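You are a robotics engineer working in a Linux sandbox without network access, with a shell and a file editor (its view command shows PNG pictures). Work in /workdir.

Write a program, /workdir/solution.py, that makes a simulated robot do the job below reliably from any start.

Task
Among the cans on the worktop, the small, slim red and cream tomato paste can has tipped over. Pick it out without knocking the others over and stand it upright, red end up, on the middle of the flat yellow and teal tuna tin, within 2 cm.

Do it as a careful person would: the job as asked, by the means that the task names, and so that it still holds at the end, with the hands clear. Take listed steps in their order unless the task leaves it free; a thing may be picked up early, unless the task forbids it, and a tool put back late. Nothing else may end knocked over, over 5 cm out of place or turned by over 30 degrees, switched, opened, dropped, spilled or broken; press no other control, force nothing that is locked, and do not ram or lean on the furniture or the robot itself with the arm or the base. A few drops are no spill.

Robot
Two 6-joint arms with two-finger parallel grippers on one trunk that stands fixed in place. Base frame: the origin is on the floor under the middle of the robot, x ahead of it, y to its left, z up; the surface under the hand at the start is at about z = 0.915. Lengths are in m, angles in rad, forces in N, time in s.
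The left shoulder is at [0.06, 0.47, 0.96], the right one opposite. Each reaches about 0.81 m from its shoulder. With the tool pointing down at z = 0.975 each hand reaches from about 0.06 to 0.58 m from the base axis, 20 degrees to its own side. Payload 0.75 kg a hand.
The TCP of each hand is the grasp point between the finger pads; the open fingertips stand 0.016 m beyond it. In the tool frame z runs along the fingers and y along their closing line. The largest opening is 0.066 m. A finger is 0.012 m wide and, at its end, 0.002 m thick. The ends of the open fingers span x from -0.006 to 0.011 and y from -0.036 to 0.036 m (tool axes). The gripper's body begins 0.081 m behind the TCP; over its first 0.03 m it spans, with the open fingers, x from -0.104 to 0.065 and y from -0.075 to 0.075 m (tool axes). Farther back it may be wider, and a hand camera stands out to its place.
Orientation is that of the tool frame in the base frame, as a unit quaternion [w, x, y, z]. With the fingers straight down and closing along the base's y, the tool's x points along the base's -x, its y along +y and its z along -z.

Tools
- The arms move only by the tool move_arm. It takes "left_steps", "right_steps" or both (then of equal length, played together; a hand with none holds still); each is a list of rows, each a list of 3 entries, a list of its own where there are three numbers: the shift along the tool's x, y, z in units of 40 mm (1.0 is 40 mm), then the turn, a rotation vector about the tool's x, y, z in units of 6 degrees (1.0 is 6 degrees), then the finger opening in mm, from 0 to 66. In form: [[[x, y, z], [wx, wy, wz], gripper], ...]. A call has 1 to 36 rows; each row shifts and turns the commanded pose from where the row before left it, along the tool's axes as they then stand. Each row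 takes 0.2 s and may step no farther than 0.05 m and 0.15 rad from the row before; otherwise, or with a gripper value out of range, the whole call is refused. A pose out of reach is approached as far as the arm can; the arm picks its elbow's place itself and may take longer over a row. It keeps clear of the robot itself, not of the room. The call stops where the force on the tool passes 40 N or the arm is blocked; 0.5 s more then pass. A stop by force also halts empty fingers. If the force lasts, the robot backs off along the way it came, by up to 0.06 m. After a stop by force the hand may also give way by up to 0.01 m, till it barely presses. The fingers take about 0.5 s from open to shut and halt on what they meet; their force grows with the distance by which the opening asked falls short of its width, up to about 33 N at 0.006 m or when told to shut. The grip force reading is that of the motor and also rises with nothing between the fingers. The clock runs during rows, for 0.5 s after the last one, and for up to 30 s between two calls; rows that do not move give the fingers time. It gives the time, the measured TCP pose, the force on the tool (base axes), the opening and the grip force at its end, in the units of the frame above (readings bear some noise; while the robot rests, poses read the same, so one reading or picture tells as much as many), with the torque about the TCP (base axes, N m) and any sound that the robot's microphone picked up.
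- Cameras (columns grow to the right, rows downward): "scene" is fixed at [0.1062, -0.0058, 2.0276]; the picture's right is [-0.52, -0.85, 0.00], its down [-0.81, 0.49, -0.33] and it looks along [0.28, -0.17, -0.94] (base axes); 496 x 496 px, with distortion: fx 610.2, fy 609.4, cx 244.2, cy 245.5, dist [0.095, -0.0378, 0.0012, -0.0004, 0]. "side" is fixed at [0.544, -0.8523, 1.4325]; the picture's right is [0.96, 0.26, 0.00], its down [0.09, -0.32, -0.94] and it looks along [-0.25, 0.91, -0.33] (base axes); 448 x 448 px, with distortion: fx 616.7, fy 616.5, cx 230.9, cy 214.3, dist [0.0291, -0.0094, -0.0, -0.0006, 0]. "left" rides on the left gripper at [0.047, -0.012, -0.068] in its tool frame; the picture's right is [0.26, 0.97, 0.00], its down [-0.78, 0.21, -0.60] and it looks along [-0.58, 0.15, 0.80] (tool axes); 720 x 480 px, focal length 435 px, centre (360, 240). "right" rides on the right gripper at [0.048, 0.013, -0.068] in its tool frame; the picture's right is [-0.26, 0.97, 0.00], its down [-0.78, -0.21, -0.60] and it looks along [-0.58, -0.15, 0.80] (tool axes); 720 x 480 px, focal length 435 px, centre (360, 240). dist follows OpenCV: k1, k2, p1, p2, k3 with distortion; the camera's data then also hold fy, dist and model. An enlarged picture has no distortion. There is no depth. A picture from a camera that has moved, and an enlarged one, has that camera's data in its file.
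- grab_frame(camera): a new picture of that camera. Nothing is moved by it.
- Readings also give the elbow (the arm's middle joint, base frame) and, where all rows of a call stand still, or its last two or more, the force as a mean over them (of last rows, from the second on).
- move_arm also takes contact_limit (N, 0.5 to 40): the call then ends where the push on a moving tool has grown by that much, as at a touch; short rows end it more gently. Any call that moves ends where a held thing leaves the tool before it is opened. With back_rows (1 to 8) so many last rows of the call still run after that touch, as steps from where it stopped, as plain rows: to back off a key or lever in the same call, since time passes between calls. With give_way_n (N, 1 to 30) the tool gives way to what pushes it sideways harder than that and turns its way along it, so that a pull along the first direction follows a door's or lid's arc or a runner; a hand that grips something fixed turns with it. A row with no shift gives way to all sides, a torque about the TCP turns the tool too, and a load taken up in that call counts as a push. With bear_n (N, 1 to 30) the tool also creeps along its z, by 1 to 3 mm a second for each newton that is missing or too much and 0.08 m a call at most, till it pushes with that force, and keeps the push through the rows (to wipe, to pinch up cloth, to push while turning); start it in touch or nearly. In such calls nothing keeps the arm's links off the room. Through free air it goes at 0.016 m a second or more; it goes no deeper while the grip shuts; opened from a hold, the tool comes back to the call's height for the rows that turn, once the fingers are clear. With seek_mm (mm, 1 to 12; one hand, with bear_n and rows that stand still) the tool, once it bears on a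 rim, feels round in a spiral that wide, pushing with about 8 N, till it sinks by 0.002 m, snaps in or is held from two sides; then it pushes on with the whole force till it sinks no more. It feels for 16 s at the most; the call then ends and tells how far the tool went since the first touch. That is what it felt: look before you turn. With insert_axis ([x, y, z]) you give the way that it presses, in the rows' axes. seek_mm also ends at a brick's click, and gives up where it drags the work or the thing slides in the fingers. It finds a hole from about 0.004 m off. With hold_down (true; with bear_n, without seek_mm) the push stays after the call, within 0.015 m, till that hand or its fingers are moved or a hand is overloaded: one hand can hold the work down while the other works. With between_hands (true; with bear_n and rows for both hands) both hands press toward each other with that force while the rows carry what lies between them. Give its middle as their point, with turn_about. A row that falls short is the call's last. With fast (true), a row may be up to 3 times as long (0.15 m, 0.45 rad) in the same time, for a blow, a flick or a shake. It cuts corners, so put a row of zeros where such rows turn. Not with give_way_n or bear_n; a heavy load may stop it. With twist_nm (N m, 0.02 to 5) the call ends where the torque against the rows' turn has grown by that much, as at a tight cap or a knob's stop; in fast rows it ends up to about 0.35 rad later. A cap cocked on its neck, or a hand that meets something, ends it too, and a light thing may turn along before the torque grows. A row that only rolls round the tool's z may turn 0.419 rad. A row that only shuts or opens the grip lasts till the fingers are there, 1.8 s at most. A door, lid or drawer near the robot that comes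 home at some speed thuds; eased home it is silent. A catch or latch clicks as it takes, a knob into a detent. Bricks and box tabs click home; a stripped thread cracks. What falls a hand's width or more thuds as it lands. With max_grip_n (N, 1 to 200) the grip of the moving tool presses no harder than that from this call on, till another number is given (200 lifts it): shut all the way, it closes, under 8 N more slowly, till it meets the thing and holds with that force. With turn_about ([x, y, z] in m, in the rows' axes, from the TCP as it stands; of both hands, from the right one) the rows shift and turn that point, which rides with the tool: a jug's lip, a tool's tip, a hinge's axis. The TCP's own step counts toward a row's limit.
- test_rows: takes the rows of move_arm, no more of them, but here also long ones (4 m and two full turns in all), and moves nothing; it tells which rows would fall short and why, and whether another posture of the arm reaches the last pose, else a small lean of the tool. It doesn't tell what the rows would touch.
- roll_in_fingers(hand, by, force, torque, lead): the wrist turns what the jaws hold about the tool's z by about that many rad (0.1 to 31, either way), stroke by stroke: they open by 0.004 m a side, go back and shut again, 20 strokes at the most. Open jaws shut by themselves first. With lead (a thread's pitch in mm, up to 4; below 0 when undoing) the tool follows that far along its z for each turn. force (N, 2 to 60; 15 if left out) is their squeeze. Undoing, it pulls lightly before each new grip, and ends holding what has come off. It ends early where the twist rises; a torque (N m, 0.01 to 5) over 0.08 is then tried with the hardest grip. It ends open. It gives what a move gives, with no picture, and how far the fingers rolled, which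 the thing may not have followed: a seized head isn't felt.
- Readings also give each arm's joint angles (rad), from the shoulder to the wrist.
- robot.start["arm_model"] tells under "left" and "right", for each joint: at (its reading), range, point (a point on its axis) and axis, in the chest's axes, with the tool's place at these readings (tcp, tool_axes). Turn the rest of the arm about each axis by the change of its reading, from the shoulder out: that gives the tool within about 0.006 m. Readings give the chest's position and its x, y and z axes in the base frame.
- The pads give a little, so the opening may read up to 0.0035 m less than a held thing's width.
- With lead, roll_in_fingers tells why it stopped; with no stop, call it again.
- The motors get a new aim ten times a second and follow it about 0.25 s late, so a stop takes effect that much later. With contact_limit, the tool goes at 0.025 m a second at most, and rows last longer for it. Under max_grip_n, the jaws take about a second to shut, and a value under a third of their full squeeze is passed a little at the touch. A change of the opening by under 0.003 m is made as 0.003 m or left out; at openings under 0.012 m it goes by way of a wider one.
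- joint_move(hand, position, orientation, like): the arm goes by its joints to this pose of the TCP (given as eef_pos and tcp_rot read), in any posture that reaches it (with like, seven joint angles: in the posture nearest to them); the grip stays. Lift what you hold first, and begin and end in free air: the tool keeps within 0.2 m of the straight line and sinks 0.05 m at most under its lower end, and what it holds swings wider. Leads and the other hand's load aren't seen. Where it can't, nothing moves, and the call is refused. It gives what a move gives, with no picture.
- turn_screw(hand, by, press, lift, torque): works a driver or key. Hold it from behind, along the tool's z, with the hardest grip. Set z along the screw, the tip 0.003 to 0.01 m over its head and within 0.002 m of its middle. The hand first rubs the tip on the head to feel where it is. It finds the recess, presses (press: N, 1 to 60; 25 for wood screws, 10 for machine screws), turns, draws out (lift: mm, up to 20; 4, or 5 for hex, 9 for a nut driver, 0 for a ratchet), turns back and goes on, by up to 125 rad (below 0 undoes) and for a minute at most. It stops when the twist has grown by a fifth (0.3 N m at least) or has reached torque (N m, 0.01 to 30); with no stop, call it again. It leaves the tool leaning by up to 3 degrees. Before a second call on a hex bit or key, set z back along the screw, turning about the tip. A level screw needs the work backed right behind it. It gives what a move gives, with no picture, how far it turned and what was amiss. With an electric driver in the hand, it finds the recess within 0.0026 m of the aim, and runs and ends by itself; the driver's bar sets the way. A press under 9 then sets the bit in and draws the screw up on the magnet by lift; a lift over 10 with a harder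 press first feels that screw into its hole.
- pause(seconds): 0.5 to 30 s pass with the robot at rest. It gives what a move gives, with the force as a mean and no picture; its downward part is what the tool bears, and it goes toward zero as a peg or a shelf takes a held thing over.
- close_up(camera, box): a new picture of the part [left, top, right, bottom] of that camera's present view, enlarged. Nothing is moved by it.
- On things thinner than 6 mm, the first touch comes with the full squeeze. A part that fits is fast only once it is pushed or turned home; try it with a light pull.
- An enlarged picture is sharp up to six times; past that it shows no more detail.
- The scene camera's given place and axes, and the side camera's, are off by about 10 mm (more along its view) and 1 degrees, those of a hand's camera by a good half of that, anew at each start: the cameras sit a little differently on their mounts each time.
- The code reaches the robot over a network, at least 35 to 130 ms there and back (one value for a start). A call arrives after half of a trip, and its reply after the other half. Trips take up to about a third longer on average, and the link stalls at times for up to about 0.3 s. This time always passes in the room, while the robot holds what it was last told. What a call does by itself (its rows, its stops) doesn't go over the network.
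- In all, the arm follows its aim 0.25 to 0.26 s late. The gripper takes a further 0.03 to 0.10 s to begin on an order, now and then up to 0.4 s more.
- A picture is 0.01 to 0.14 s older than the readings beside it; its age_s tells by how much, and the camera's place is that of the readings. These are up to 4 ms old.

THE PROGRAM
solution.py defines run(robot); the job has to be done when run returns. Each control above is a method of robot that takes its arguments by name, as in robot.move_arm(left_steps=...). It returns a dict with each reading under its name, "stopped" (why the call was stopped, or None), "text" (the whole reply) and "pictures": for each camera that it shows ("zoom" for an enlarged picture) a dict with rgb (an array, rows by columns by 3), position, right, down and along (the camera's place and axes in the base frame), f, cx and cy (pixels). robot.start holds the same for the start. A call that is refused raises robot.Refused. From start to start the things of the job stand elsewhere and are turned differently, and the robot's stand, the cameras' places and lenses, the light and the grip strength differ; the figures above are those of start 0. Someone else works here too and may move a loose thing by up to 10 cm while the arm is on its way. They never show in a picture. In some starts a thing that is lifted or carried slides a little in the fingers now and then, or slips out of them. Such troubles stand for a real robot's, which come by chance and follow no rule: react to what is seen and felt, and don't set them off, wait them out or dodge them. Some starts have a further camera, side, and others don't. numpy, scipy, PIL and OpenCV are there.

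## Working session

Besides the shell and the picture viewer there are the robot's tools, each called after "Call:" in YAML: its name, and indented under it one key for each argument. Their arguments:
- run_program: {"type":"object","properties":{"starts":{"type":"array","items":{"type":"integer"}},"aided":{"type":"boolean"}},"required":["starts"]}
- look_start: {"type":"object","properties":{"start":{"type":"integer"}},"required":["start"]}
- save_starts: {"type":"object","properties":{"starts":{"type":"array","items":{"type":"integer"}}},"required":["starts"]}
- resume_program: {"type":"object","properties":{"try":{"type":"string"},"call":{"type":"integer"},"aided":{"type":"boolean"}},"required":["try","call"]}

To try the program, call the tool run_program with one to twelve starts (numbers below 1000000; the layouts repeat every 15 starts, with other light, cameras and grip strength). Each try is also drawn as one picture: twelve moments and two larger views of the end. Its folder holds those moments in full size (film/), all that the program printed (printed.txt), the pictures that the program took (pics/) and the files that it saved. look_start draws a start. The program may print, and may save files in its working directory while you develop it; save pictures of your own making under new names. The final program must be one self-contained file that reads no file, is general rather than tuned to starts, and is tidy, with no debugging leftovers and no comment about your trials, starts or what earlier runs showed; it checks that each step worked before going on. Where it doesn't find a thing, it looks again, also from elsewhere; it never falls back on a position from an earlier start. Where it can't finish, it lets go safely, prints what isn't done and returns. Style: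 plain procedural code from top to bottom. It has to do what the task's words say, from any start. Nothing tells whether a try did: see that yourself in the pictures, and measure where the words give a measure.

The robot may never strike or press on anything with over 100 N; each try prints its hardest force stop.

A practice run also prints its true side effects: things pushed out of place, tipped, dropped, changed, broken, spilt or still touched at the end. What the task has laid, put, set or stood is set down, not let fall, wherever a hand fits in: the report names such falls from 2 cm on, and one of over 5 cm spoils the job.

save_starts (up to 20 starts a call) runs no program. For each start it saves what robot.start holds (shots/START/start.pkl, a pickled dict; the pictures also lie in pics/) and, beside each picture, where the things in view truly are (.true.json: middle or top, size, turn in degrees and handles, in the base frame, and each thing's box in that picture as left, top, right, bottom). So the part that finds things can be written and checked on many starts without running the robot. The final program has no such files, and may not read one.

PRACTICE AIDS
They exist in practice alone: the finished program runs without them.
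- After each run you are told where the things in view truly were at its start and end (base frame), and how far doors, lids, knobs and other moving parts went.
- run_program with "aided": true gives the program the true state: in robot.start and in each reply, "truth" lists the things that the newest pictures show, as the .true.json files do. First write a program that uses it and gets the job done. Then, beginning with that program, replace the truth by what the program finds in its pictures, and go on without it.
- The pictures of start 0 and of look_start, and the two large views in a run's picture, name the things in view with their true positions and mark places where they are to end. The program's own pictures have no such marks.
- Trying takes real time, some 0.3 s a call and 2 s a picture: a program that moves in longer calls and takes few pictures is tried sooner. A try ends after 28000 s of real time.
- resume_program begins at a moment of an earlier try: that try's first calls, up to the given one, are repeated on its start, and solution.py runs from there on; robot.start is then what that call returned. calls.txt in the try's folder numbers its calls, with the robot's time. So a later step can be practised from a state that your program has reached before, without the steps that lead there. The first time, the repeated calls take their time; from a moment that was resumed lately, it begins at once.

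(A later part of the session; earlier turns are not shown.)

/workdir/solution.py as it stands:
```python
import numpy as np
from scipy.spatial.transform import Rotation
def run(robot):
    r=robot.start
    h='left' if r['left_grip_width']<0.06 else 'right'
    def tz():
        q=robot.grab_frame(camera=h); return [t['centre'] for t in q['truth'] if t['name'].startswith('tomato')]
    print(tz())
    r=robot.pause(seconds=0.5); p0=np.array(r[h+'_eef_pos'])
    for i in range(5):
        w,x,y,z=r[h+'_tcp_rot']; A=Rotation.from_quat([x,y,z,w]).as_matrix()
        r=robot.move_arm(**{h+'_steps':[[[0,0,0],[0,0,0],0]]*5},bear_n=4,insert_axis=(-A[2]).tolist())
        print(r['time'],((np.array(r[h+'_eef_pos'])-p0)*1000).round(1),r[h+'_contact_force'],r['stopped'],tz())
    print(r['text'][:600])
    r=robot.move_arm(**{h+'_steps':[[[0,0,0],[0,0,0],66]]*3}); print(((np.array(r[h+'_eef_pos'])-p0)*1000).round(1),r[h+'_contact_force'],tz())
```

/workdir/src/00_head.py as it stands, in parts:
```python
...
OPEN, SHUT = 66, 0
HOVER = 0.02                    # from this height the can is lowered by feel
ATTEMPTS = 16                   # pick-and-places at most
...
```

```bash
cd /workdir && cat src/40_job.py; cat dev/wrap.py; cat dev/brief.sh; cat build.sh
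```

```text
# ---------------------------------------------------------------- the job

def hand_picture(robot, state, hand):
    return remounted(robot.grab_frame(camera=hand)["pictures"][hand], state[hand]["mount"])


def see_can(robot, state, hand, guess, aside):
    """The can's pose as the hand's camera shows it; it has to be near the guess."""
    for widen in (1.0, 1.4):
        can = fit_can_near(hand_picture(robot, state, hand), guess, widen * aside, 0.06)
        if can and can["axis"] @ guess["axis"] > 0.85 and np.linalg.norm(can["centre"] - guess["centre"]) < 2.6 * aside:
            return can
    raise Retry("the can is not where it was")


def see_held(robot, state, hand):
    """Bring the can's pose in the fingers up to date, and tell how far it has slid there."""
    arm = state[hand]
    if not holding(arm):
        raise Retry("the can is not in the fingers")
    place, axes, held = arm["place"], arm["axes"], arm["held"]
    for drop in (0.0, 0.03):
        guess = dict(centre=place + axes @ held["centre"] - drop * UP, axis=axes @ held["axis"], pinch=axes[:, 1])
        can = fit_can_near(hand_picture(robot, state, hand), guess, 0.012, 0.1)
        if can:
            arm["held"] = dict(centre=(can["centre"] - place) @ axes, axis=can["axis"] @ axes)
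            break
    return np.linalg.norm(arm["held"]["centre"] - held["centre"])


def take_can(robot, state, move):
    """Close in on the can in steps, aiming anew from each, and grip it. Gives its pose as the arm reads it."""
    hand, entry, planned = move["hand"], move["entry"], grasp_pose(move["can"], move["grasp"])[1]
    can = see_can(robot, state, hand, move["can"], 0.022)
    places, axes, _ = forward(hand, line(hand, entry["far"], entry["near"]))
    halfway = places[len(places) // 2] + can["centre"] - move["can"]["centre"]
    go_to(robot, state, hand, posture(hand, halfway, axes[len(axes) // 2]), 0.02)
    for share, aside, within in ((1.0, 0.009, 0.02), (0.6, 0.008, 0.002), (0.0, 0.005, 0.002)):
        can = see_can(robot, state, hand, can, aside)
        place, axes = grasp_pose(can, move["grasp"])
        go_to(robot, state, hand, posture(hand, place + share * entry["back"], axes, planned), within)
    set_grip(robot, state, hand, SHUT)
    state[hand]["held"] = move["held"]
    see_held(robot, state, hand)
    return can


def posture_for(state, hand, pose, height=0.0):
    """The posture, with nearly the pose's tool axes, in which the held can hangs this high over that pose."""
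    held = state[hand]["held"]
    righted = Rotation.from_rotvec(np.cross(pose["tool"] @ held["axis"], pose["axis"])).as_matrix() @ pose["tool"]
    return posture(hand, pose["centre"] + height * UP - righted @ held["centre"], righted, pose["tool"])


def carry_to(robot, state, hand, pose):
    follow(robot, state, hand, line(hand, state[hand]["joints"], posture_for(state, hand, pose), 0.005))


def lower_to_touch(robot, state, hand, depth):
    """Go down in small steps till the hand stops following, then ease off. False if nothing is met."""
    arm = state[hand]
    start, axes, aim, heights = arm["place"], arm["axes"], arm["joints"], []
    for sunk in np.arange(0.004, depth + 0.012, 0.004):
        before, aim = aim, posture(hand, start - sunk * UP, axes)
        follow(robot, state, hand, line(hand, before, aim))
        heights.append(arm["place"][2])
        behind = heights[-1] - (start[2] - sunk)
        if behind > 0.014 or (behind > 0.007 and len(heights) > 2 and heights[-3] - heights[-1] < 0.0015):
            send_rows(robot, state, hand, [[((behind - 0.002) * axes[2] / 0.04).tolist(), [0, 0, 0], arm["grip"]]])
            return True
    return False


def put_down(robot, state, hand, pose, leeway, back):
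    """Set the held can down at a pose, where it has to meet its support within the leeway; open and step back."""
    arm = state[hand]
    go_to(robot, state, hand, posture_for(state, hand, pose, HOVER))
    if not lower_to_touch(robot, state, hand, HOVER + leeway):
        raise Retry("nothing bears the can")
    set_grip(robot, state, hand, OPEN)
    go_to(robot, state, hand, posture(hand, arm["place"] + back, arm["axes"]), 0.008)


def stations(move, can, tool):
    """The can's poses on its way, as the arm will read them: lifted, halfway, over the goal and at the goal.

    The fixed cameras and the arm's readings disagree by about the same shift all along the way.
    """
    hand, (_, lifted, over, down) = move["hand"], move["across"]
    across, shift = line(hand, lifted, over), can["centre"] - move["can"]["centre"]
    places, tools, _ = forward(hand, [lifted, across[int(0.45 * len(across))], over, down])
    poses = [dict(centre=place + shift + axes @ move["held"]["centre"], axis=axes @ move["held"]["axis"], tool=axes)
             for place, axes in zip(places, tools)]
    poses[0]["tool"] = tool
    return [dict(pose, axis=can["axis"]) if pose["axis"] @ move["can"]["axis"] > 0.999 else pose for pose in poses]


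def move_can(robot, state, world, move):
    """One pick-and-place. If the grip or the goal turns out not to be as it should, the can is put back."""
    hand, arm = move["hand"], state[move["hand"]]
    path = way_through_air(world, hand, arm["joints"], move["entry"]["far"], [move["can"]["centre"]])
    follow(robot, state, hand, path, 0.03)
    check_nothing_moved(robot, world)
    origin = dict(take_can(robot, state, move), tool=arm["axes"])
    *way, goal = stations(move, origin, arm["axes"])
    passed = []
    try:
        check_nothing_moved(robot, world)
        for station in way:
            carry_to(robot, state, hand, station)
            passed.append(station)
            slid = see_held(robot, state, hand)
            if slid > 0.012 and len(passed) == 1:
                raise Retry("the can has slid in the fingers")
            if slid > 0.005:
                carry_to(robot, state, hand, station)
        if move["goal"]["on_tin"]:
            check_tin_below(robot, world, dict(way[-1], centre=way[-1]["centre"] - goal["centre"] + move["goal"]["centre"]))
        put_down(robot, state, hand, goal, 0.014 if move["goal"]["on_tin"] else 0.03, move["leave"]["back"])
    except Retry:
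        if holding(arm):
            for station in passed[::-1]:
                carry_to(robot, state, hand, station)
                see_held(robot, state, hand)
            put_down(robot, state, hand, origin, 0.03, move["entry"]["back"])
        raise
    state["can_expected"] = move["goal"]["centre"]
    far, axes, _ = forward(hand, move["leave"]["far"])
    shift = origin["centre"] - move["can"]["centre"]
    follow(robot, state, hand, line(hand, arm["joints"], posture(hand, far[0] + shift, axes[0])))


def park(robot, state, world):
    """Set down whatever is still held, and take the hands back to where they began."""
    for hand in HANDS:
        arm = state[hand]
        if holding(arm):
            centre, axis = (arm["axes"] @ arm["held"][part] for part in ("centre", "axis"))
            lower_to_touch(robot, state, hand, (arm["place"] + centre)[2] - half_height(axis) - TABLE + HOVER)
            set_grip(robot, state, hand, OPEN)
        if np.abs(arm["joints"] - arm["home"]).max() > 0.1:
            path = swing(arm["joints"], arm["home"])
            if world:
                path = way_through_air(world, hand, arm["joints"], arm["home"], [state["can_expected"], arm["place"]])
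            follow(robot, state, hand, path, 0.03)
        if arm["grip"] != OPEN:
            set_grip(robot, state, hand, OPEN)


def off_centre(world):
    """How far the can stands from the tin's middle; infinite unless it stands on the tin, red end up."""
    can = world["can"]
    return np.linalg.norm(can["centre"][:2] - world["tin"][:2]) if can["on_tin"] and can["axis"][2] > 0.8 else np.inf


def run(robot):
    state = {hand: dict(sense=np.zeros(6), grip=OPEN) for hand in HANDS}
    state.update(can_expected=np.full(3, np.inf), tin_expected=np.full(3, np.inf), failed=[])
    take_readings(state, robot.start)
    for hand in HANDS:
        state[hand].update(home=state[hand]["joints"], mount=find_mount(robot.start["pictures"][hand], state[hand]))

    world = None
    for attempts_left in range(ATTEMPTS, -1, -1):
        try:
            park(robot, state, world)
            world = survey(robot, state)
            if off_centre(world) < (0.011 if attempts_left else 0.017):
                print(f"Done: the can stands on the tin, red end up, {off_centre(world) * 1000:.0f} mm off its middle.")
                return
            if attempts_left:
                move = choose_move(world)
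                state["failed"].append(move["grasp"])    # counts as failed until it has worked
                move_can(robot, state, world, move)
                state["failed"].clear()
        except (Retry, robot.Refused) as trouble:
            print(f"Starting over: {trouble}.")
    print("Not done: the can does not stand red end up on the middle of the tin.")


# ======== dev logging
import pickle as _pk, time as _tm
np.set_printoptions(precision=4,suppress=True,linewidth=200)
_MV=[]; _LOG=[]; _OUT=[]; _T={}; _now=[0.0]
def say(*a): _OUT.append('%6.1f '%_now[0]+' '.join(str(x) for x in a))
class _Proxy:
    def __init__(s,r): s.r=r; s.start=r.start; s.Refused=r.Refused; _T.update({t['name']:t for t in r.start.get('truth',[])})
    def __getattr__(s,n):
        def call(**k):
            r=getattr(s.r,n)(**k)
            if 'time' in r: _now[0]=r['time']
            if n=='move_arm':
                h='left' if 'left_steps' in k else 'right'; _MV.append((np.array(r[h+'_eef_pos']),np.array(r[h+'_contact_force']),np.array(r[h+'_joint angles']),len(k[h+'_steps'])))
            _T.update({t['name']:t for t in r.get('truth',None) or []})
            if r.get('stopped'): say('STOP',r['stopped'])
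            for p in (r.get('pictures') or {}).values(): _LOG.append(dict(tag=k.get('camera'),pic=p,truth={n:_T.get(n) for n in('tomato paste can','tuna can')},fits=[],t=_now[0]))
            return r
        return call
def _tr():
    c=_T.get('tomato paste can'); return '' if not c else f"TRUE {c['centre']} tilt {c['tilt']} tin {_T['tuna can']['centre']}"
def _spy(name,show):
    f=globals()[name]
    def g(*a,**k):
        t0=_tm.process_time(); r=f(*a,**k); show(r,_tm.process_time()-t0,*a,**k); return r
    globals()[name]=g
def _fit(kind):
    def show(r,dt,pic,guess,*a,**k):
        if r is None:
            _LOG[-1]['fits'].append(dict(kind=kind,pose=None,guess=guess,args=a,cam={n:v for n,v in pic.items() if n!='rgb'})); return say(f"#{len(_LOG)-1}",kind,'NONE')
        _LOG[-1]['fits'].append(dict(kind=kind,pose=r,guess=guess,args=a,cam={n:v for n,v in pic.items() if n!='rgb'}))
        say(f"#{len(_LOG)-1}",kind,'%.2f'%r['score'],r['centre'],r['axis'].round(2),'d',((r['centre']-guess['centre'])*1000).round().astype(int))
    return show
for _n,_k in (('fit_can','can'),('fit_tin','tin'),('fit_can_near','near')): _spy(_n,_fit(_k))
def _move(m,dt,world):
    P=forward(m['hand'],m['across'])[0]; ang=lambda v: int(round(np.degrees(np.arctan2(v[1],v[0])))) if abs(v[2])<0.5 else 'v%.0f'%np.degrees(np.arccos(-v[2]))
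    say(f"MOVE {m['hand']} lean {np.degrees(m['grasp']['lean']):.0f} from {ang(m['grasp']['toward'])} to {ang(m['release']['toward'])} goal {m['goal']['centre']} lift {P[1]-P[0]} {dt:.1f}s")
_spy('choose_move',_move)
def _sv(w,dt,*a): say('SURVEY',w['can']['centre'],w['can']['axis'].round(2),'tin',w['tin'],'off',off_centre(w),_tr()); _LOG[-1]['world']={k:(v.astype(np.float16) if k.startswith('to_') else v) for k,v in w.items()}
_spy('survey',_sv)
_spy('see_held',lambda r,dt,robot,state,h: say('held slid %.0f'%(r*1000),(state[h]['held']['centre']*1000).round(),'%.0f'%np.degrees(np.arctan2(-state[h]['held']['axis'][2],-state[h]['held']['axis'][0])),'w',state[h]['width']))
_z=[0]
_lt=lower_to_touch
def lower_to_touch(robot,state,h,depth):
    p=state[h]['place']; n=len(_MV); s=state[h]['sense'].copy(); r=_lt(robot,state,h,depth)
    say('lower',r,((state[h]['place']-p)*1000).round(1),'z',[int(round((m[0][2]-p[2])*1000)) for m in _MV[n-3:]],'fz',[int(round(m[1][2])) for m in _MV[n-1:]],'sense',s.astype(int),state[h]['sense'].astype(int)); return r
_print=print
def print(*a): say('PRINT',*a,_tr()); _print(*a)
_run=run
def run(robot):
    try: _run(_Proxy(robot))
    finally: _pk.dump(_LOG,open('log.pkl','wb')); open('out.txt','w').write('\n'.join(_OUT)+'\n')
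#!/bin/bash
for d in /workdir/runs/$1_start*; do echo "== $(basename $d)"; grep -E "SURVEY|MOVE|STOP|PRINT|NONE|lower|slid ([5-9]|[0-9][0-9]) " $d/out.txt | cut -c1-${2:-190}; done
#!/bin/bash
# build.sh [dev files...]: solution.py = src/*.py + dev files
cd /workdir; cat src/*.py "$@" > solution.py; python3 -c "import ast;ast.parse(open('solution.py').read())" && wc -l solution.py
```

```bash
cd /workdir && sed -i 's/^HOVER = 0.02  /HOVER = 0.025 /' src/00_head.py && grep -n HOVER src/00_head.py && ./build.sh dev/wrap.py
```

```text
42:HOVER = 0.025                   # from this height the can is lowered by feel
1091 solution.py
```

Call:
run_program:
  starts: [4,6,7,8,10,11,12,13,14]
  aided: true

```text
start 4: the program ran to its end; ended at 130 s after 116 calls; force stops 0; side effects: none; picture: runs/015_start4/film.png
truly, at the start (base frame, m): tomato paste can middle [0.48, 0.106, 0.942], turned -90.0 degrees; tuna can middle [0.46, -0.133, 0.935], turned -84.0 degrees; buckle middle [0.425, 0.555, 0.92], turned -60.0 degrees; cherry fizz can middle [0.43, 0.25, 0.976], turned -90.0 degrees; brass key middle [0.392, 0.654, 0.916], turned to -0.0 degrees (shut -70.0, open 70.0); steel key middle [0.428, 0.632, 0.916], turned to -0.0 degrees (shut -70.0, open 70.0); phone middle [0.55, 0.42, 0.92], turned -12.0 degrees; mild coffee pod middle [0.588, -0.464, 0.939], turned -102.0 degrees; decaf coffee pod middle [0.586, -0.52, 0.939], turned -96.0 degrees; dark coffee pod middle [0.589, -0.408, 0.939], turned -73.0 degrees; gum pack flap middle [0.411, 0.747, 0.939], turned to -0.0 degrees (shut 0.0, open 150.0); coffee pod tray middle [0.59, -0.47, 0.926], turned -90.0 degrees; gum pack middle [0.411, 0.765, 0.932], turned -98.0 degrees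; blue mug middle [0.589, -0.663, 0.961], turned 110.0 degrees; iced tea can middle [0.59, 0.24, 0.976], turned -90.0 degrees; white mug middle [0.601, -0.286, 0.961], turned -120.0 degrees
truly, at the end (base frame, m): tomato paste can middle [0.464, -0.136, 0.997], turned 80.0 degrees; tuna can middle [0.46, -0.133, 0.935], turned -84.0 degrees; buckle middle [0.425, 0.555, 0.92], turned -60.0 degrees; brass key middle [0.392, 0.654, 0.916], turned to -0.0 degrees (shut -70.0, open 70.0); steel key middle [0.428, 0.632, 0.916], turned to -0.0 degrees (shut -70.0, open 70.0); cherry fizz can middle [0.43, 0.25, 0.976], turned -90.0 degrees; phone middle [0.55, 0.42, 0.92], turned -12.0 degrees; mild coffee pod middle [0.588, -0.464, 0.939], turned -102.0 degrees; decaf coffee pod middle [0.586, -0.52, 0.939], turned -96.0 degrees; gum pack flap middle [0.411, 0.747, 0.939], turned to -0.0 degrees (shut 0.0, open 150.0); dark coffee pod middle [0.589, -0.408, 0.939], turned -73.0 degrees; coffee pod tray middle [0.59, -0.47, 0.926], turned -90.0 degrees; gum pack middle [0.411, 0.765, 0.932], turned -98.0 degrees; blue mug middle [0.589, -0.663, 0.961], turned 110.0 degrees; iced tea can middle [0.59, 0.24, 0.976], turned -90.0 degrees; white mug middle [0.601, -0.286, 0.961], turned -120.0 degrees
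truly, parts that move: brass key turns from -70 (shut) to 70 (open) degrees: -0 at the start, -0 to -0 on the way, -0 at the end; steel key turns from -70 (shut) to 70 (open) degrees: -0 at the start, -0 to -0 on the way, -0 at the end; gum pack flap turns from 0 (shut) to 150 (open) degrees: -0 at the start, -0 to -0 on the way, -0 at the end; coffee maker lid turns from 0 (shut) to 85 (open) degrees: -0 at the start, -0 to -0 on the way, -0 at the end
Starting over: the can is not where it was.
Done: the can stands on the tin, red end up, 4 mm off its middle.

start 6: the program ran to its end; ended at 220 s after 189 calls; force stops 0; side effects: none; picture: runs/015_start6/film.png
truly, at the start (base frame, m): tomato paste can middle [0.43, 0.106, 0.942], turned -90.0 degrees; tuna can middle [0.344, -0.163, 0.935], turned -119.0 degrees; buckle middle [0.375, 0.555, 0.92], turned -60.0 degrees; cherry fizz can middle [0.38, 0.25, 0.976], turned -90.0 degrees; steel key middle [0.378, 0.632, 0.916], turned to -0.0 degrees (shut -70.0, open 70.0); brass key middle [0.342, 0.654, 0.916], turned to -0.0 degrees (shut -70.0, open 70.0); phone middle [0.5, 0.42, 0.92], turned -12.0 degrees; house keys middle [0.37, 0.66, 0.916], turned -100.0 degrees; mild coffee pod middle [0.538, -0.464, 0.939], turned -102.0 degrees; decaf coffee pod middle [0.536, -0.52, 0.939], turned -96.0 degrees; dark coffee pod middle [0.539, -0.408, 0.939], turned -73.0 degrees; coffee pod tray middle [0.54, -0.47, 0.926], turned -90.0 degrees; gum pack flap middle [0.361, 0.747, 0.939], turned to -0.0 degrees (shut 0.0, open 150.0); blue mug middle [0.539, -0.663, 0.961], turned 110.0 degrees; iced tea can middle [0.54, 0.24, 0.976], turned -90.0 degrees; white mug middle [0.551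, -0.286, 0.961], turned -120.0 degrees
truly, at the end (base frame, m): tomato paste can middle [0.348, -0.161, 0.997], turned -17.0 degrees; tuna can middle [0.344, -0.163, 0.935], turned -119.0 degrees; cherry fizz can middle [0.38, 0.25, 0.976], turned -90.0 degrees; brass key middle [0.342, 0.654, 0.916], turned to -0.0 degrees (shut -70.0, open 70.0); phone middle [0.5, 0.42, 0.92], turned -12.0 degrees; mild coffee pod middle [0.538, -0.464, 0.939], turned -102.0 degrees; decaf coffee pod middle [0.536, -0.52, 0.939], turned -96.0 degrees; dark coffee pod middle [0.539, -0.408, 0.939], turned -73.0 degrees; coffee pod tray middle [0.54, -0.47, 0.926], turned -90.0 degrees; gum pack flap middle [0.361, 0.747, 0.939], turned to -0.0 degrees (shut 0.0, open 150.0); blue mug middle [0.539, -0.663, 0.961], turned 110.0 degrees; gum pack middle [0.361, 0.765, 0.932], turned -98.0 degrees; iced tea can middle [0.54, 0.24, 0.976], turned -90.0 degrees; white mug middle [0.551, -0.286, 0.961], turned -120.0 degrees; color swatch case middle [0.628, 0.415, 0.918], turned -98.0 degrees; lanyard middle [0.521, 0.726, 0.92]
truly, parts that move: steel key turns from -70 (shut) to 70 (open) degrees: -0 at the start, -0 to -0 on the way, -0 at the end; brass key turns from -70 (shut) to 70 (open) degrees: -0 at the start, -0 to -0 on the way, -0 at the end; gum pack flap turns from 0 (shut) to 150 (open) degrees: -0 at the start, -0 to -0 on the way, -0 at the end; coffee maker lid turns from 0 (shut) to 85 (open) degrees: -0 at the start, -0 to -0 on the way, -0 at the end; coffee maker brew button slides from 0 (shut) to 2 (open) mm: -0 at the start, -0 to -0 on the way, -0 at the end
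Starting over: the can is not where it was.
Starting over: the can is not where it was.
Starting over: the can is not where it was.
Starting over: the can is not where it was.
Starting over: the right arm was stopped: stopped in row 1 (right hand): the held thing left the tool; the commanded pose is now the measured one.
Done: the can stands on the tin, red end up, 2 mm off its middle.

start 7: the program ran to its end; ended at 155 s after 117 calls; force stops 0; side effects: none; picture: runs/015_start7/film.png
truly, at the start (base frame, m): tomato paste can middle [0.43, 0.056, 0.942], turned -90.0 degrees; tuna can middle [0.336, -0.16, 0.935], turned -20.0 degrees; buckle middle [0.375, 0.505, 0.92], turned -60.0 degrees; steel key middle [0.378, 0.582, 0.916], turned to -0.0 degrees (shut -70.0, open 70.0); brass key middle [0.342, 0.604, 0.916], turned to -0.0 degrees (shut -70.0, open 70.0); house keys middle [0.37, 0.61, 0.916], turned -100.0 degrees; gum pack flap middle [0.361, 0.697, 0.939], turned to -0.0 degrees (shut 0.0, open 150.0); dark coffee pod middle [0.539, -0.458, 0.939], turned -73.0 degrees; mild coffee pod middle [0.538, -0.514, 0.939], turned -102.0 degrees; phone middle [0.5, 0.37, 0.92], turned -12.0 degrees; decaf coffee pod middle [0.536, -0.57, 0.939], turned -96.0 degrees; cherry fizz can middle [0.38, 0.2, 0.976], turned -90.0 degrees; coffee pod tray middle [0.54, -0.52, 0.926], turned -90.0 degrees; gum pack middle [0.361, 0.715, 0.932], turned -98.0 degrees; white mug middle [0.551, -0.336, 0.961], turned -120.0 degrees; coffee maker lid middle [0.679, -0.44, 1.141], turned to -0.0 degrees (shut 0.0, open 85.0)
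truly, at the end (base frame, m): tomato paste can middle [0.337, -0.16, 0.997], turned 53.0 degrees; tuna can middle [0.336, -0.16, 0.935], turned -20.0 degrees; buckle middle [0.375, 0.505, 0.92], turned -60.0 degrees; steel key middle [0.378, 0.582, 0.916], turned to -0.0 degrees (shut -70.0, open 70.0); brass key middle [0.342, 0.604, 0.916], turned to -0.0 degrees (shut -70.0, open 70.0); dark coffee pod middle [0.539, -0.458, 0.939], turned -73.0 degrees; mild coffee pod middle [0.538, -0.514, 0.939], turned -102.0 degrees; phone middle [0.5, 0.37, 0.92], turned -12.0 degrees; decaf coffee pod middle [0.536, -0.57, 0.939], turned -96.0 degrees; coffee pod tray middle [0.54, -0.52, 0.926], turned -90.0 degrees; cherry fizz can middle [0.38, 0.2, 0.976], turned -90.0 degrees; gum pack middle [0.361, 0.715, 0.932], turned -98.0 degrees; white mug middle [0.551, -0.336, 0.961], turned -120.0 degrees; coffee maker lid middle [0.679, -0.44, 1.141], turned to -0.0 degrees (shut 0.0, open 85.0); lanyard middle [0.521, 0.676, 0.92]; ginger soda can middle [0.51, -0.19, 0.976], turned -90.0 degrees
truly, parts that move: steel key turns from -70 (shut) to 70 (open) degrees: -0 at the start, -0 to -0 on the way, -0 at the end; brass key turns from -70 (shut) to 70 (open) degrees: -0 at the start, -0 to -0 on the way, -0 at the end; gum pack flap turns from 0 (shut) to 150 (open) degrees: -0 at the start, -0 to -0 on the way, -0 at the end; coffee maker lid turns from 0 (shut) to 85 (open) degrees: -0 at the start, -0 to -0 on the way, -0 at the end; bar top drawer slides from 0 (shut) to 210 (open) mm: 0 at the start, 0 to 0 on the way, 0 at the end
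Starting over: the left arm was stopped: stopped in row 6 (left hand): the held thing left the tool; the commanded pose is now the measured one.
Starting over: the can is not where it was.
Done: the can stands on the tin, red end up, 3 mm off its middle.

start 8: the program ran to its end; ended at 109 s after 86 calls; force stops 0; side effects: none; picture: runs/015_start8/film.png
truly, at the start (base frame, m): tomato paste can middle [0.43, 0.056, 0.942], turned -90.0 degrees; tuna can middle [0.342, -0.087, 0.935], turned -107.0 degrees; buckle middle [0.375, 0.505, 0.92], turned -60.0 degrees; steel key middle [0.378, 0.582, 0.916], turned to -0.0 degrees (shut -70.0, open 70.0); brass key middle [0.342, 0.604, 0.916], turned to -0.0 degrees (shut -70.0, open 70.0); house keys middle [0.37, 0.61, 0.916], turned -100.0 degrees; coffee maker brew button middle [0.609, -0.484, 1.111], slid to -0.0 (shut 0.0, open 0.002); gum pack flap middle [0.361, 0.697, 0.939], turned to -0.0 degrees (shut 0.0, open 150.0); dark coffee pod middle [0.539, -0.458, 0.939], turned -73.0 degrees; mild coffee pod middle [0.538, -0.514, 0.939], turned -102.0 degrees; phone middle [0.5, 0.37, 0.92], turned -12.0 degrees; decaf coffee pod middle [0.536, -0.57, 0.939], turned -96.0 degrees; cherry fizz can middle [0.38, 0.2, 0.976], turned -90.0 degrees; coffee pod tray middle [0.54, -0.52, 0.926], turned -90.0 degrees; gum pack middle [0.361, 0.715, 0.932], turned -98.0 degrees; white mug middle [0.551, -0.336, 0.961], turned -120.0 degrees
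truly, at the end (base frame, m): tomato paste can middle [0.342, -0.084, 0.997], turned 66.0 degrees; tuna can middle [0.342, -0.087, 0.935], turned -107.0 degrees; coffee maker brew button middle [0.609, -0.484, 1.111], slid to -0.0 (shut 0.0, open 0.002); dark coffee pod middle [0.539, -0.458, 0.939], turned -73.0 degrees; mild coffee pod middle [0.538, -0.514, 0.939], turned -102.0 degrees; phone middle [0.5, 0.37, 0.92], turned -12.0 degrees; decaf coffee pod middle [0.536, -0.57, 0.939], turned -96.0 degrees; coffee pod tray middle [0.54, -0.52, 0.926], turned -90.0 degrees; cherry fizz can middle [0.38, 0.2, 0.976], turned -90.0 degrees; white mug middle [0.551, -0.336, 0.961], turned -120.0 degrees; coffee maker lid middle [0.679, -0.44, 1.141], turned to -0.0 degrees (shut 0.0, open 85.0); ginger soda can middle [0.51, -0.19, 0.976], turned -90.0 degrees; blue mug middle [0.539, -0.713, 0.961], turned 110.0 degrees; iced tea can middle [0.54, 0.19, 0.976], turned -90.0 degrees; color swatch case middle [0.628, 0.365, 0.918], turned -98.0 degrees; coffee maker middle [0.738, -0.44, 1.024], turned -90.0 degrees
truly, parts that move: steel key turns from -70 (shut) to 70 (open) degrees: -0 at the start, -0 to -0 on the way, -0 at the end; brass key turns from -70 (shut) to 70 (open) degrees: -0 at the start, -0 to -0 on the way, -0 at the end; coffee maker brew button slides from 0 (shut) to 2 (open) mm: -0 at the start, -0 to -0 on the way, -0 at the end; gum pack flap turns from 0 (shut) to 150 (open) degrees: -0 at the start, -0 to -0 on the way, -0 at the end; bar top drawer slides from 0 (shut) to 210 (open) mm: 0 at the start, 0 to 0 on the way, 0 at the end; coffee maker lid turns from 0 (shut) to 85 (open) degrees: -0 at the start, -0 to -0 on the way, -0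 at the end
Done: the can stands on the tin, red end up, 5 mm off its middle.

start 10: the program ran to its end; ended at 115 s after 109 calls; force stops 0; side effects: none; picture: runs/015_start10/film.png
truly, at the start (base frame, m): tomato paste can middle [0.48, 0.056, 0.942], turned -90.0 degrees; tuna can middle [0.428, -0.203, 0.935], turned -82.0 degrees; buckle middle [0.425, 0.505, 0.92], turned -60.0 degrees; brass key middle [0.392, 0.604, 0.916], turned to -0.0 degrees (shut -70.0, open 70.0); steel key middle [0.428, 0.582, 0.916], turned to -0.0 degrees (shut -70.0, open 70.0); gum pack flap middle [0.411, 0.697, 0.939], turned to -0.0 degrees (shut 0.0, open 150.0); cherry fizz can middle [0.43, 0.2, 0.976], turned -90.0 degrees; gum pack middle [0.411, 0.715, 0.932], turned -98.0 degrees; phone middle [0.55, 0.37, 0.92], turned -12.0 degrees; dark coffee pod middle [0.589, -0.458, 0.939], turned -73.0 degrees; mild coffee pod middle [0.588, -0.514, 0.939], turned -102.0 degrees; decaf coffee pod middle [0.586, -0.57, 0.939], turned -96.0 degrees; coffee pod tray middle [0.59, -0.52, 0.926], turned -90.0 degrees; white mug middle [0.601, -0.336, 0.961], turned -120.0 degrees; memory stick middle [0.507, 0.72, 0.919], turned -125.0 degrees; lanyard middle [0.571, 0.676, 0.92]
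truly, at the end (base frame, m): tomato paste can middle [0.427, -0.197, 0.997], turned 61.0 degrees; tuna can middle [0.428, -0.203, 0.935], turned -81.0 degrees; buckle middle [0.425, 0.505, 0.92], turned -60.0 degrees; brass key middle [0.392, 0.604, 0.916], turned to -0.0 degrees (shut -70.0, open 70.0); steel key middle [0.428, 0.582, 0.916], turned to -0.0 degrees (shut -70.0, open 70.0); gum pack flap middle [0.411, 0.697, 0.939], turned to -0.0 degrees (shut 0.0, open 150.0); cherry fizz can middle [0.43, 0.2, 0.976], turned -90.0 degrees; gum pack middle [0.411, 0.715, 0.932], turned -98.0 degrees; phone middle [0.55, 0.37, 0.92], turned -12.0 degrees; dark coffee pod middle [0.589, -0.458, 0.939], turned -73.0 degrees; mild coffee pod middle [0.588, -0.514, 0.939], turned -102.0 degrees; decaf coffee pod middle [0.586, -0.57, 0.939], turned -96.0 degrees; coffee pod tray middle [0.59, -0.52, 0.926], turned -90.0 degrees; white mug middle [0.601, -0.336, 0.961], turned -120.0 degrees; lanyard middle [0.571, 0.676, 0.92]; ginger soda can middle [0.56, -0.19, 0.976], turned -90.0 degrees
truly, parts that move: brass key turns from -70 (shut) to 70 (open) degrees: -0 at the start, -0 to -0 on the way, -0 at the end; steel key turns from -70 (shut) to 70 (open) degrees: -0 at the start, -0 to -0 on the way, -0 at the end; gum pack flap turns from 0 (shut) to 150 (open) degrees: -0 at the start, -0 to -0 on the way, -0 at the end; coffee maker lid turns from 0 (shut) to 85 (open) degrees: -0 at the start, -0 to -0 on the way, -0 at the end; coffee maker brew button slides from 0 (shut) to 2 (open) mm: -0 at the start, -0 to -0 on the way, -0 at the end
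Done: the can stands on the tin, red end up, 7 mm off its middle.

start 11: the program ran to its end; ended at 119 s after 106 calls; force stops 0; side effects: none; picture: runs/015_start11/film.png
truly, at the start (base frame, m): tomato paste can middle [0.43, 0.006, 0.942], turned -90.0 degrees; tuna can middle [0.277, -0.079, 0.935], turned -107.0 degrees; buckle middle [0.375, 0.455, 0.92], turned -60.0 degrees; brass key middle [0.342, 0.554, 0.916], turned to -0.0 degrees (shut -70.0, open 70.0); steel key middle [0.378, 0.532, 0.916], turned to -0.0 degrees (shut -70.0, open 70.0); house keys middle [0.37, 0.56, 0.916], turned -100.0 degrees; gum pack flap middle [0.361, 0.647, 0.939], turned to -0.0 degrees (shut 0.0, open 150.0); gum pack middle [0.361, 0.665, 0.932], turned -98.0 degrees; coffee maker brew button middle [0.609, -0.534, 1.111], slid to -0.0 (shut 0.0, open 0.002); dark coffee pod middle [0.539, -0.508, 0.939], turned -73.0 degrees; mild coffee pod middle [0.538, -0.564, 0.939], turned -102.0 degrees; white mug middle [0.551, -0.386, 0.961], turned -120.0 degrees; phone middle [0.5, 0.32, 0.92], turned -12.0 degrees; coffee pod tray middle [0.54, -0.57, 0.926], turned -90.0 degrees; decaf coffee pod middle [0.536, -0.62, 0.939], turned -96.0 degrees; ginger soda can middle [0.51, -0.24, 0.976], turned -90.0 degrees
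truly, at the end (base frame, m): tomato paste can middle [0.276, -0.082, 0.997], turned 171.0 degrees; tuna can middle [0.277, -0.079, 0.935], turned -107.0 degrees; buckle middle [0.375, 0.455, 0.92], turned -60.0 degrees; brass key middle [0.342, 0.554, 0.916], turned to -0.0 degrees (shut -70.0, open 70.0); steel key middle [0.378, 0.532, 0.916], turned to -0.0 degrees (shut -70.0, open 70.0); house keys middle [0.37, 0.56, 0.916], turned -100.0 degrees; gum pack flap middle [0.361, 0.647, 0.939], turned to -0.0 degrees (shut 0.0, open 150.0); gum pack middle [0.361, 0.665, 0.932], turned -98.0 degrees; coffee maker brew button middle [0.609, -0.534, 1.111], slid to -0.0 (shut 0.0, open 0.002); dark coffee pod middle [0.539, -0.508, 0.939], turned -73.0 degrees; mild coffee pod middle [0.538, -0.564, 0.939], turned -102.0 degrees; white mug middle [0.551, -0.386, 0.961], turned -120.0 degrees; phone middle [0.5, 0.32, 0.92], turned -12.0 degrees; coffee pod tray middle [0.54, -0.57, 0.926], turned -90.0 degrees; decaf coffee pod middle [0.536, -0.62, 0.939], turned -96.0 degrees; ginger soda can middle [0.51, -0.24, 0.976], turned -90.0 degrees
truly, parts that move: brass key turns from -70 (shut) to 70 (open) degrees: -0 at the start, -0 to -0 on the way, -0 at the end; steel key turns from -70 (shut) to 70 (open) degrees: -0 at the start, -0 to -0 on the way, -0 at the end; gum pack flap turns from 0 (shut) to 150 (open) degrees: -0 at the start, -0 to -0 on the way, -0 at the end; coffee maker brew button slides from 0 (shut) to 2 (open) mm: -0 at the start, -0 to -0 on the way, -0 at the end; bar top drawer slides from 0 (shut) to 210 (open) mm: 0 at the start, 0 to 0 on the way, 0 at the end
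Starting over: the can is not where it was.
Done: the can stands on the tin, red end up, 4 mm off its middle.

start 12: the program ran to its end; ended at 684 s after 596 calls; force stops 0; side effects: none; picture: runs/015_start12/film.png
truly, at the start (base frame, m): tomato paste can middle [0.48, 0.106, 0.942], turned -90.0 degrees; tuna can middle [0.436, -0.161, 0.935], turned -139.0 degrees; buckle middle [0.425, 0.555, 0.92], turned -60.0 degrees; cherry fizz can middle [0.43, 0.25, 0.976], turned -90.0 degrees; brass key middle [0.392, 0.654, 0.916], turned to -0.0 degrees (shut -70.0, open 70.0); steel key middle [0.428, 0.632, 0.916], turned to -0.0 degrees (shut -70.0, open 70.0); house keys middle [0.42, 0.66, 0.916], turned -100.0 degrees; phone middle [0.55, 0.42, 0.92], turned -12.0 degrees; mild coffee pod middle [0.588, -0.464, 0.939], turned -102.0 degrees; decaf coffee pod middle [0.586, -0.52, 0.939], turned -96.0 degrees; dark coffee pod middle [0.589, -0.408, 0.939], turned -73.0 degrees; gum pack flap middle [0.411, 0.747, 0.939], turned to -0.0 degrees (shut 0.0, open 150.0); coffee pod tray middle [0.59, -0.47, 0.926], turned -90.0 degrees; gum pack middle [0.411, 0.765, 0.932], turned -98.0 degrees; iced tea can middle [0.59, 0.24, 0.976], turned -90.0 degrees; blue mug middle [0.589, -0.663, 0.961], turned 110.0 degrees
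truly, at the end (base frame, m): tomato paste can middle [0.442, -0.16, 0.997], turned 66.0 degrees; tuna can middle [0.436, -0.161, 0.935], turned -139.0 degrees; buckle middle [0.425, 0.555, 0.92], turned -60.0 degrees; brass key middle [0.392, 0.654, 0.916], turned to -0.0 degrees (shut -70.0, open 70.0); cherry fizz can middle [0.43, 0.25, 0.976], turned -90.0 degrees; steel key middle [0.428, 0.632, 0.916], turned to -0.0 degrees (shut -70.0, open 70.0); phone middle [0.55, 0.42, 0.92], turned -12.0 degrees; mild coffee pod middle [0.588, -0.464, 0.939], turned -102.0 degrees; decaf coffee pod middle [0.586, -0.52, 0.939], turned -96.0 degrees; dark coffee pod middle [0.589, -0.408, 0.939], turned -73.0 degrees; coffee pod tray middle [0.59, -0.47, 0.926], turned -90.0 degrees; gum pack middle [0.411, 0.765, 0.932], turned -98.0 degrees; blue mug middle [0.589, -0.663, 0.961], turned 110.0 degrees; iced tea can middle [0.59, 0.24, 0.976], turned -90.0 degrees; white mug middle [0.601, -0.286, 0.961], turned -120.0 degrees; coffee maker lid middle [0.729, -0.39, 1.141], turned to -0.0 degrees (shut 0.0, open 85.0)
truly, parts that move: brass key turns from -70 (shut) to 70 (open) degrees: -0 at the start, -0 to -0 on the way, -0 at the end; steel key turns from -70 (shut) to 70 (open) degrees: -0 at the start, -0 to -0 on the way, -0 at the end; gum pack flap turns from 0 (shut) to 150 (open) degrees: -0 at the start, -0 to -0 on the way, -0 at the end; coffee maker lid turns from 0 (shut) to 85 (open) degrees: -0 at the start, -0 to -0 on the way, -0 at the end; coffee maker brew button slides from 0 (shut) to 2 (open) mm: -0 at the start, -0 to -0 on the way, -0 at the end
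Starting over: nothing bears the can.
Starting over: the can is not where it was.
Starting over: nothing bears the can.
Starting over: nothing bears the can.
Starting over: nothing bears the can.
Starting over: the can is not where it was.
Starting over: nothing bears the can.
Starting over: nothing bears the can.
Done: the can stands on the tin, red end up, 5 mm off its middle.

start 13: the program ran to its end; ended at 107 s after 92 calls; force stops 0; side effects: none; picture: runs/015_start13/film.png
truly, at the start (base frame, m): tomato paste can middle [0.43, 0.106, 0.942], turned -90.0 degrees; tuna can middle [0.345, -0.169, 0.935], turned -150.0 degrees; buckle middle [0.375, 0.555, 0.92], turned -60.0 degrees; cherry fizz can middle [0.38, 0.25, 0.976], turned -90.0 degrees; steel key middle [0.378, 0.632, 0.916], turned to -0.0 degrees (shut -70.0, open 70.0); brass key middle [0.342, 0.654, 0.916], turned to -0.0 degrees (shut -70.0, open 70.0); coffee maker brew button middle [0.609, -0.434, 1.111], slid to -0.0 (shut 0.0, open 0.002); phone middle [0.5, 0.42, 0.92], turned -12.0 degrees; house keys middle [0.37, 0.66, 0.916], turned -100.0 degrees; mild coffee pod middle [0.538, -0.464, 0.939], turned -102.0 degrees; decaf coffee pod middle [0.536, -0.52, 0.939], turned -96.0 degrees; dark coffee pod middle [0.539, -0.408, 0.939], turned -73.0 degrees; coffee pod tray middle [0.54, -0.47, 0.926], turned -90.0 degrees; gum pack flap middle [0.361, 0.747, 0.939], turned to -0.0 degrees (shut 0.0, open 150.0); blue mug middle [0.539, -0.663, 0.961], turned 110.0 degrees; iced tea can middle [0.54, 0.24, 0.976], turned -90.0 degrees
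truly, at the end (base frame, m): tomato paste can middle [0.35, -0.167, 0.997], turned 58.0 degrees; tuna can middle [0.345, -0.169, 0.935], turned -150.0 degrees; buckle middle [0.375, 0.555, 0.92], turned -60.0 degrees; steel key middle [0.378, 0.632, 0.916], turned to -0.0 degrees (shut -70.0, open 70.0); cherry fizz can middle [0.38, 0.25, 0.976], turned -90.0 degrees; brass key middle [0.342, 0.654, 0.916], turned to -0.0 degrees (shut -70.0, open 70.0); coffee maker brew button middle [0.609, -0.434, 1.111], slid to -0.0 (shut 0.0, open 0.002); phone middle [0.5, 0.42, 0.92], turned -12.0 degrees; mild coffee pod middle [0.538, -0.464, 0.939], turned -102.0 degrees; decaf coffee pod middle [0.536, -0.52, 0.939], turned -96.0 degrees; dark coffee pod middle [0.539, -0.408, 0.939], turned -73.0 degrees; coffee pod tray middle [0.54, -0.47, 0.926], turned -90.0 degrees; gum pack flap middle [0.361, 0.747, 0.939], turned to -0.0 degrees (shut 0.0, open 150.0); blue mug middle [0.539, -0.663, 0.961], turned 110.0 degrees; gum pack middle [0.361, 0.765, 0.932], turned -98.0 degrees; white mug middle [0.551, -0.286, 0.961], turned -120.0 degrees
truly, parts that move: steel key turns from -70 (shut) to 70 (open) degrees: -0 at the start, -0 to -0 on the way, -0 at the end; brass key turns from -70 (shut) to 70 (open) degrees: -0 at the start, -0 to -0 on the way, -0 at the end; coffee maker brew button slides from 0 (shut) to 2 (open) mm: -0 at the start, -0 to -0 on the way, -0 at the end; gum pack flap turns from 0 (shut) to 150 (open) degrees: -0 at the start, -0 to -0 on the way, -0 at the end; bar top drawer slides from 0 (shut) to 210 (open) mm: 0 at the start, 0 to 0 on the way, 0 at the end; coffee maker lid turns from 0 (shut) to 85 (open) degrees: -0 at the start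, -0 to -0 on the way, -0 at the end
Done: the can stands on the tin, red end up, 9 mm off its middle.

start 14: the program ran to its end; ended at 112 s after 103 calls; force stops 0; side effects: none; picture: runs/015_start14/film.png
truly, at the start (base frame, m): tomato paste can middle [0.43, 0.056, 0.942], turned -90.0 degrees; tuna can middle [0.408, -0.243, 0.935], turned 64.0 degrees; buckle middle [0.375, 0.505, 0.92], turned -60.0 degrees; steel key middle [0.378, 0.582, 0.916], turned to -0.0 degrees (shut -70.0, open 70.0); brass key middle [0.342, 0.604, 0.916], turned to -0.0 degrees (shut -70.0, open 70.0); house keys middle [0.37, 0.61, 0.916], turned -100.0 degrees; gum pack flap middle [0.361, 0.697, 0.939], turned to -0.0 degrees (shut 0.0, open 150.0); dark coffee pod middle [0.539, -0.458, 0.939], turned -73.0 degrees; mild coffee pod middle [0.538, -0.514, 0.939], turned -102.0 degrees; phone middle [0.5, 0.37, 0.92], turned -12.0 degrees; cherry fizz can middle [0.38, 0.2, 0.976], turned -90.0 degrees; decaf coffee pod middle [0.536, -0.57, 0.939], turned -96.0 degrees; coffee pod tray middle [0.54, -0.52, 0.926], turned -90.0 degrees; gum pack middle [0.361, 0.715, 0.932], turned -98.0 degrees; white mug middle [0.551, -0.336, 0.961], turned -120.0 degrees; memory stick middle [0.457, 0.72, 0.919], turned -125.0 degrees
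truly, at the end (base frame, m): tomato paste can middle [0.409, -0.235, 0.997], turned 70.0 degrees; tuna can middle [0.408, -0.243, 0.935], turned 64.0 degrees; buckle middle [0.375, 0.505, 0.92], turned -60.0 degrees; steel key middle [0.378, 0.582, 0.916], turned to -0.0 degrees (shut -70.0, open 70.0); brass key middle [0.342, 0.604, 0.916], turned to -0.0 degrees (shut -70.0, open 70.0); dark coffee pod middle [0.539, -0.458, 0.939], turned -73.0 degrees; gum pack flap middle [0.361, 0.697, 0.939], turned to -0.0 degrees (shut 0.0, open 150.0); mild coffee pod middle [0.538, -0.514, 0.939], turned -102.0 degrees; phone middle [0.5, 0.37, 0.92], turned -12.0 degrees; decaf coffee pod middle [0.536, -0.57, 0.939], turned -96.0 degrees; coffee pod tray middle [0.54, -0.52, 0.926], turned -90.0 degrees; cherry fizz can middle [0.38, 0.2, 0.976], turned -90.0 degrees; gum pack middle [0.361, 0.715, 0.932], turned -98.0 degrees; white mug middle [0.551, -0.336, 0.961], turned -120.0 degrees; memory stick middle [0.457, 0.72, 0.919], turned -125.0 degrees; lanyard middle [0.521, 0.676, 0.92]
truly, parts that move: steel key turns from -70 (shut) to 70 (open) degrees: -0 at the start, -0 to -0 on the way, -0 at the end; brass key turns from -70 (shut) to 70 (open) degrees: -0 at the start, -0 to -0 on the way, -0 at the end; gum pack flap turns from 0 (shut) to 150 (open) degrees: -0 at the start, -0 to -0 on the way, -0 at the end; bar top drawer slides from 0 (shut) to 210 (open) mm: 0 at the start, 0 to 0 on the way, 0 at the end
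Done: the can stands on the tin, red end up, 8 mm off its middle.
```

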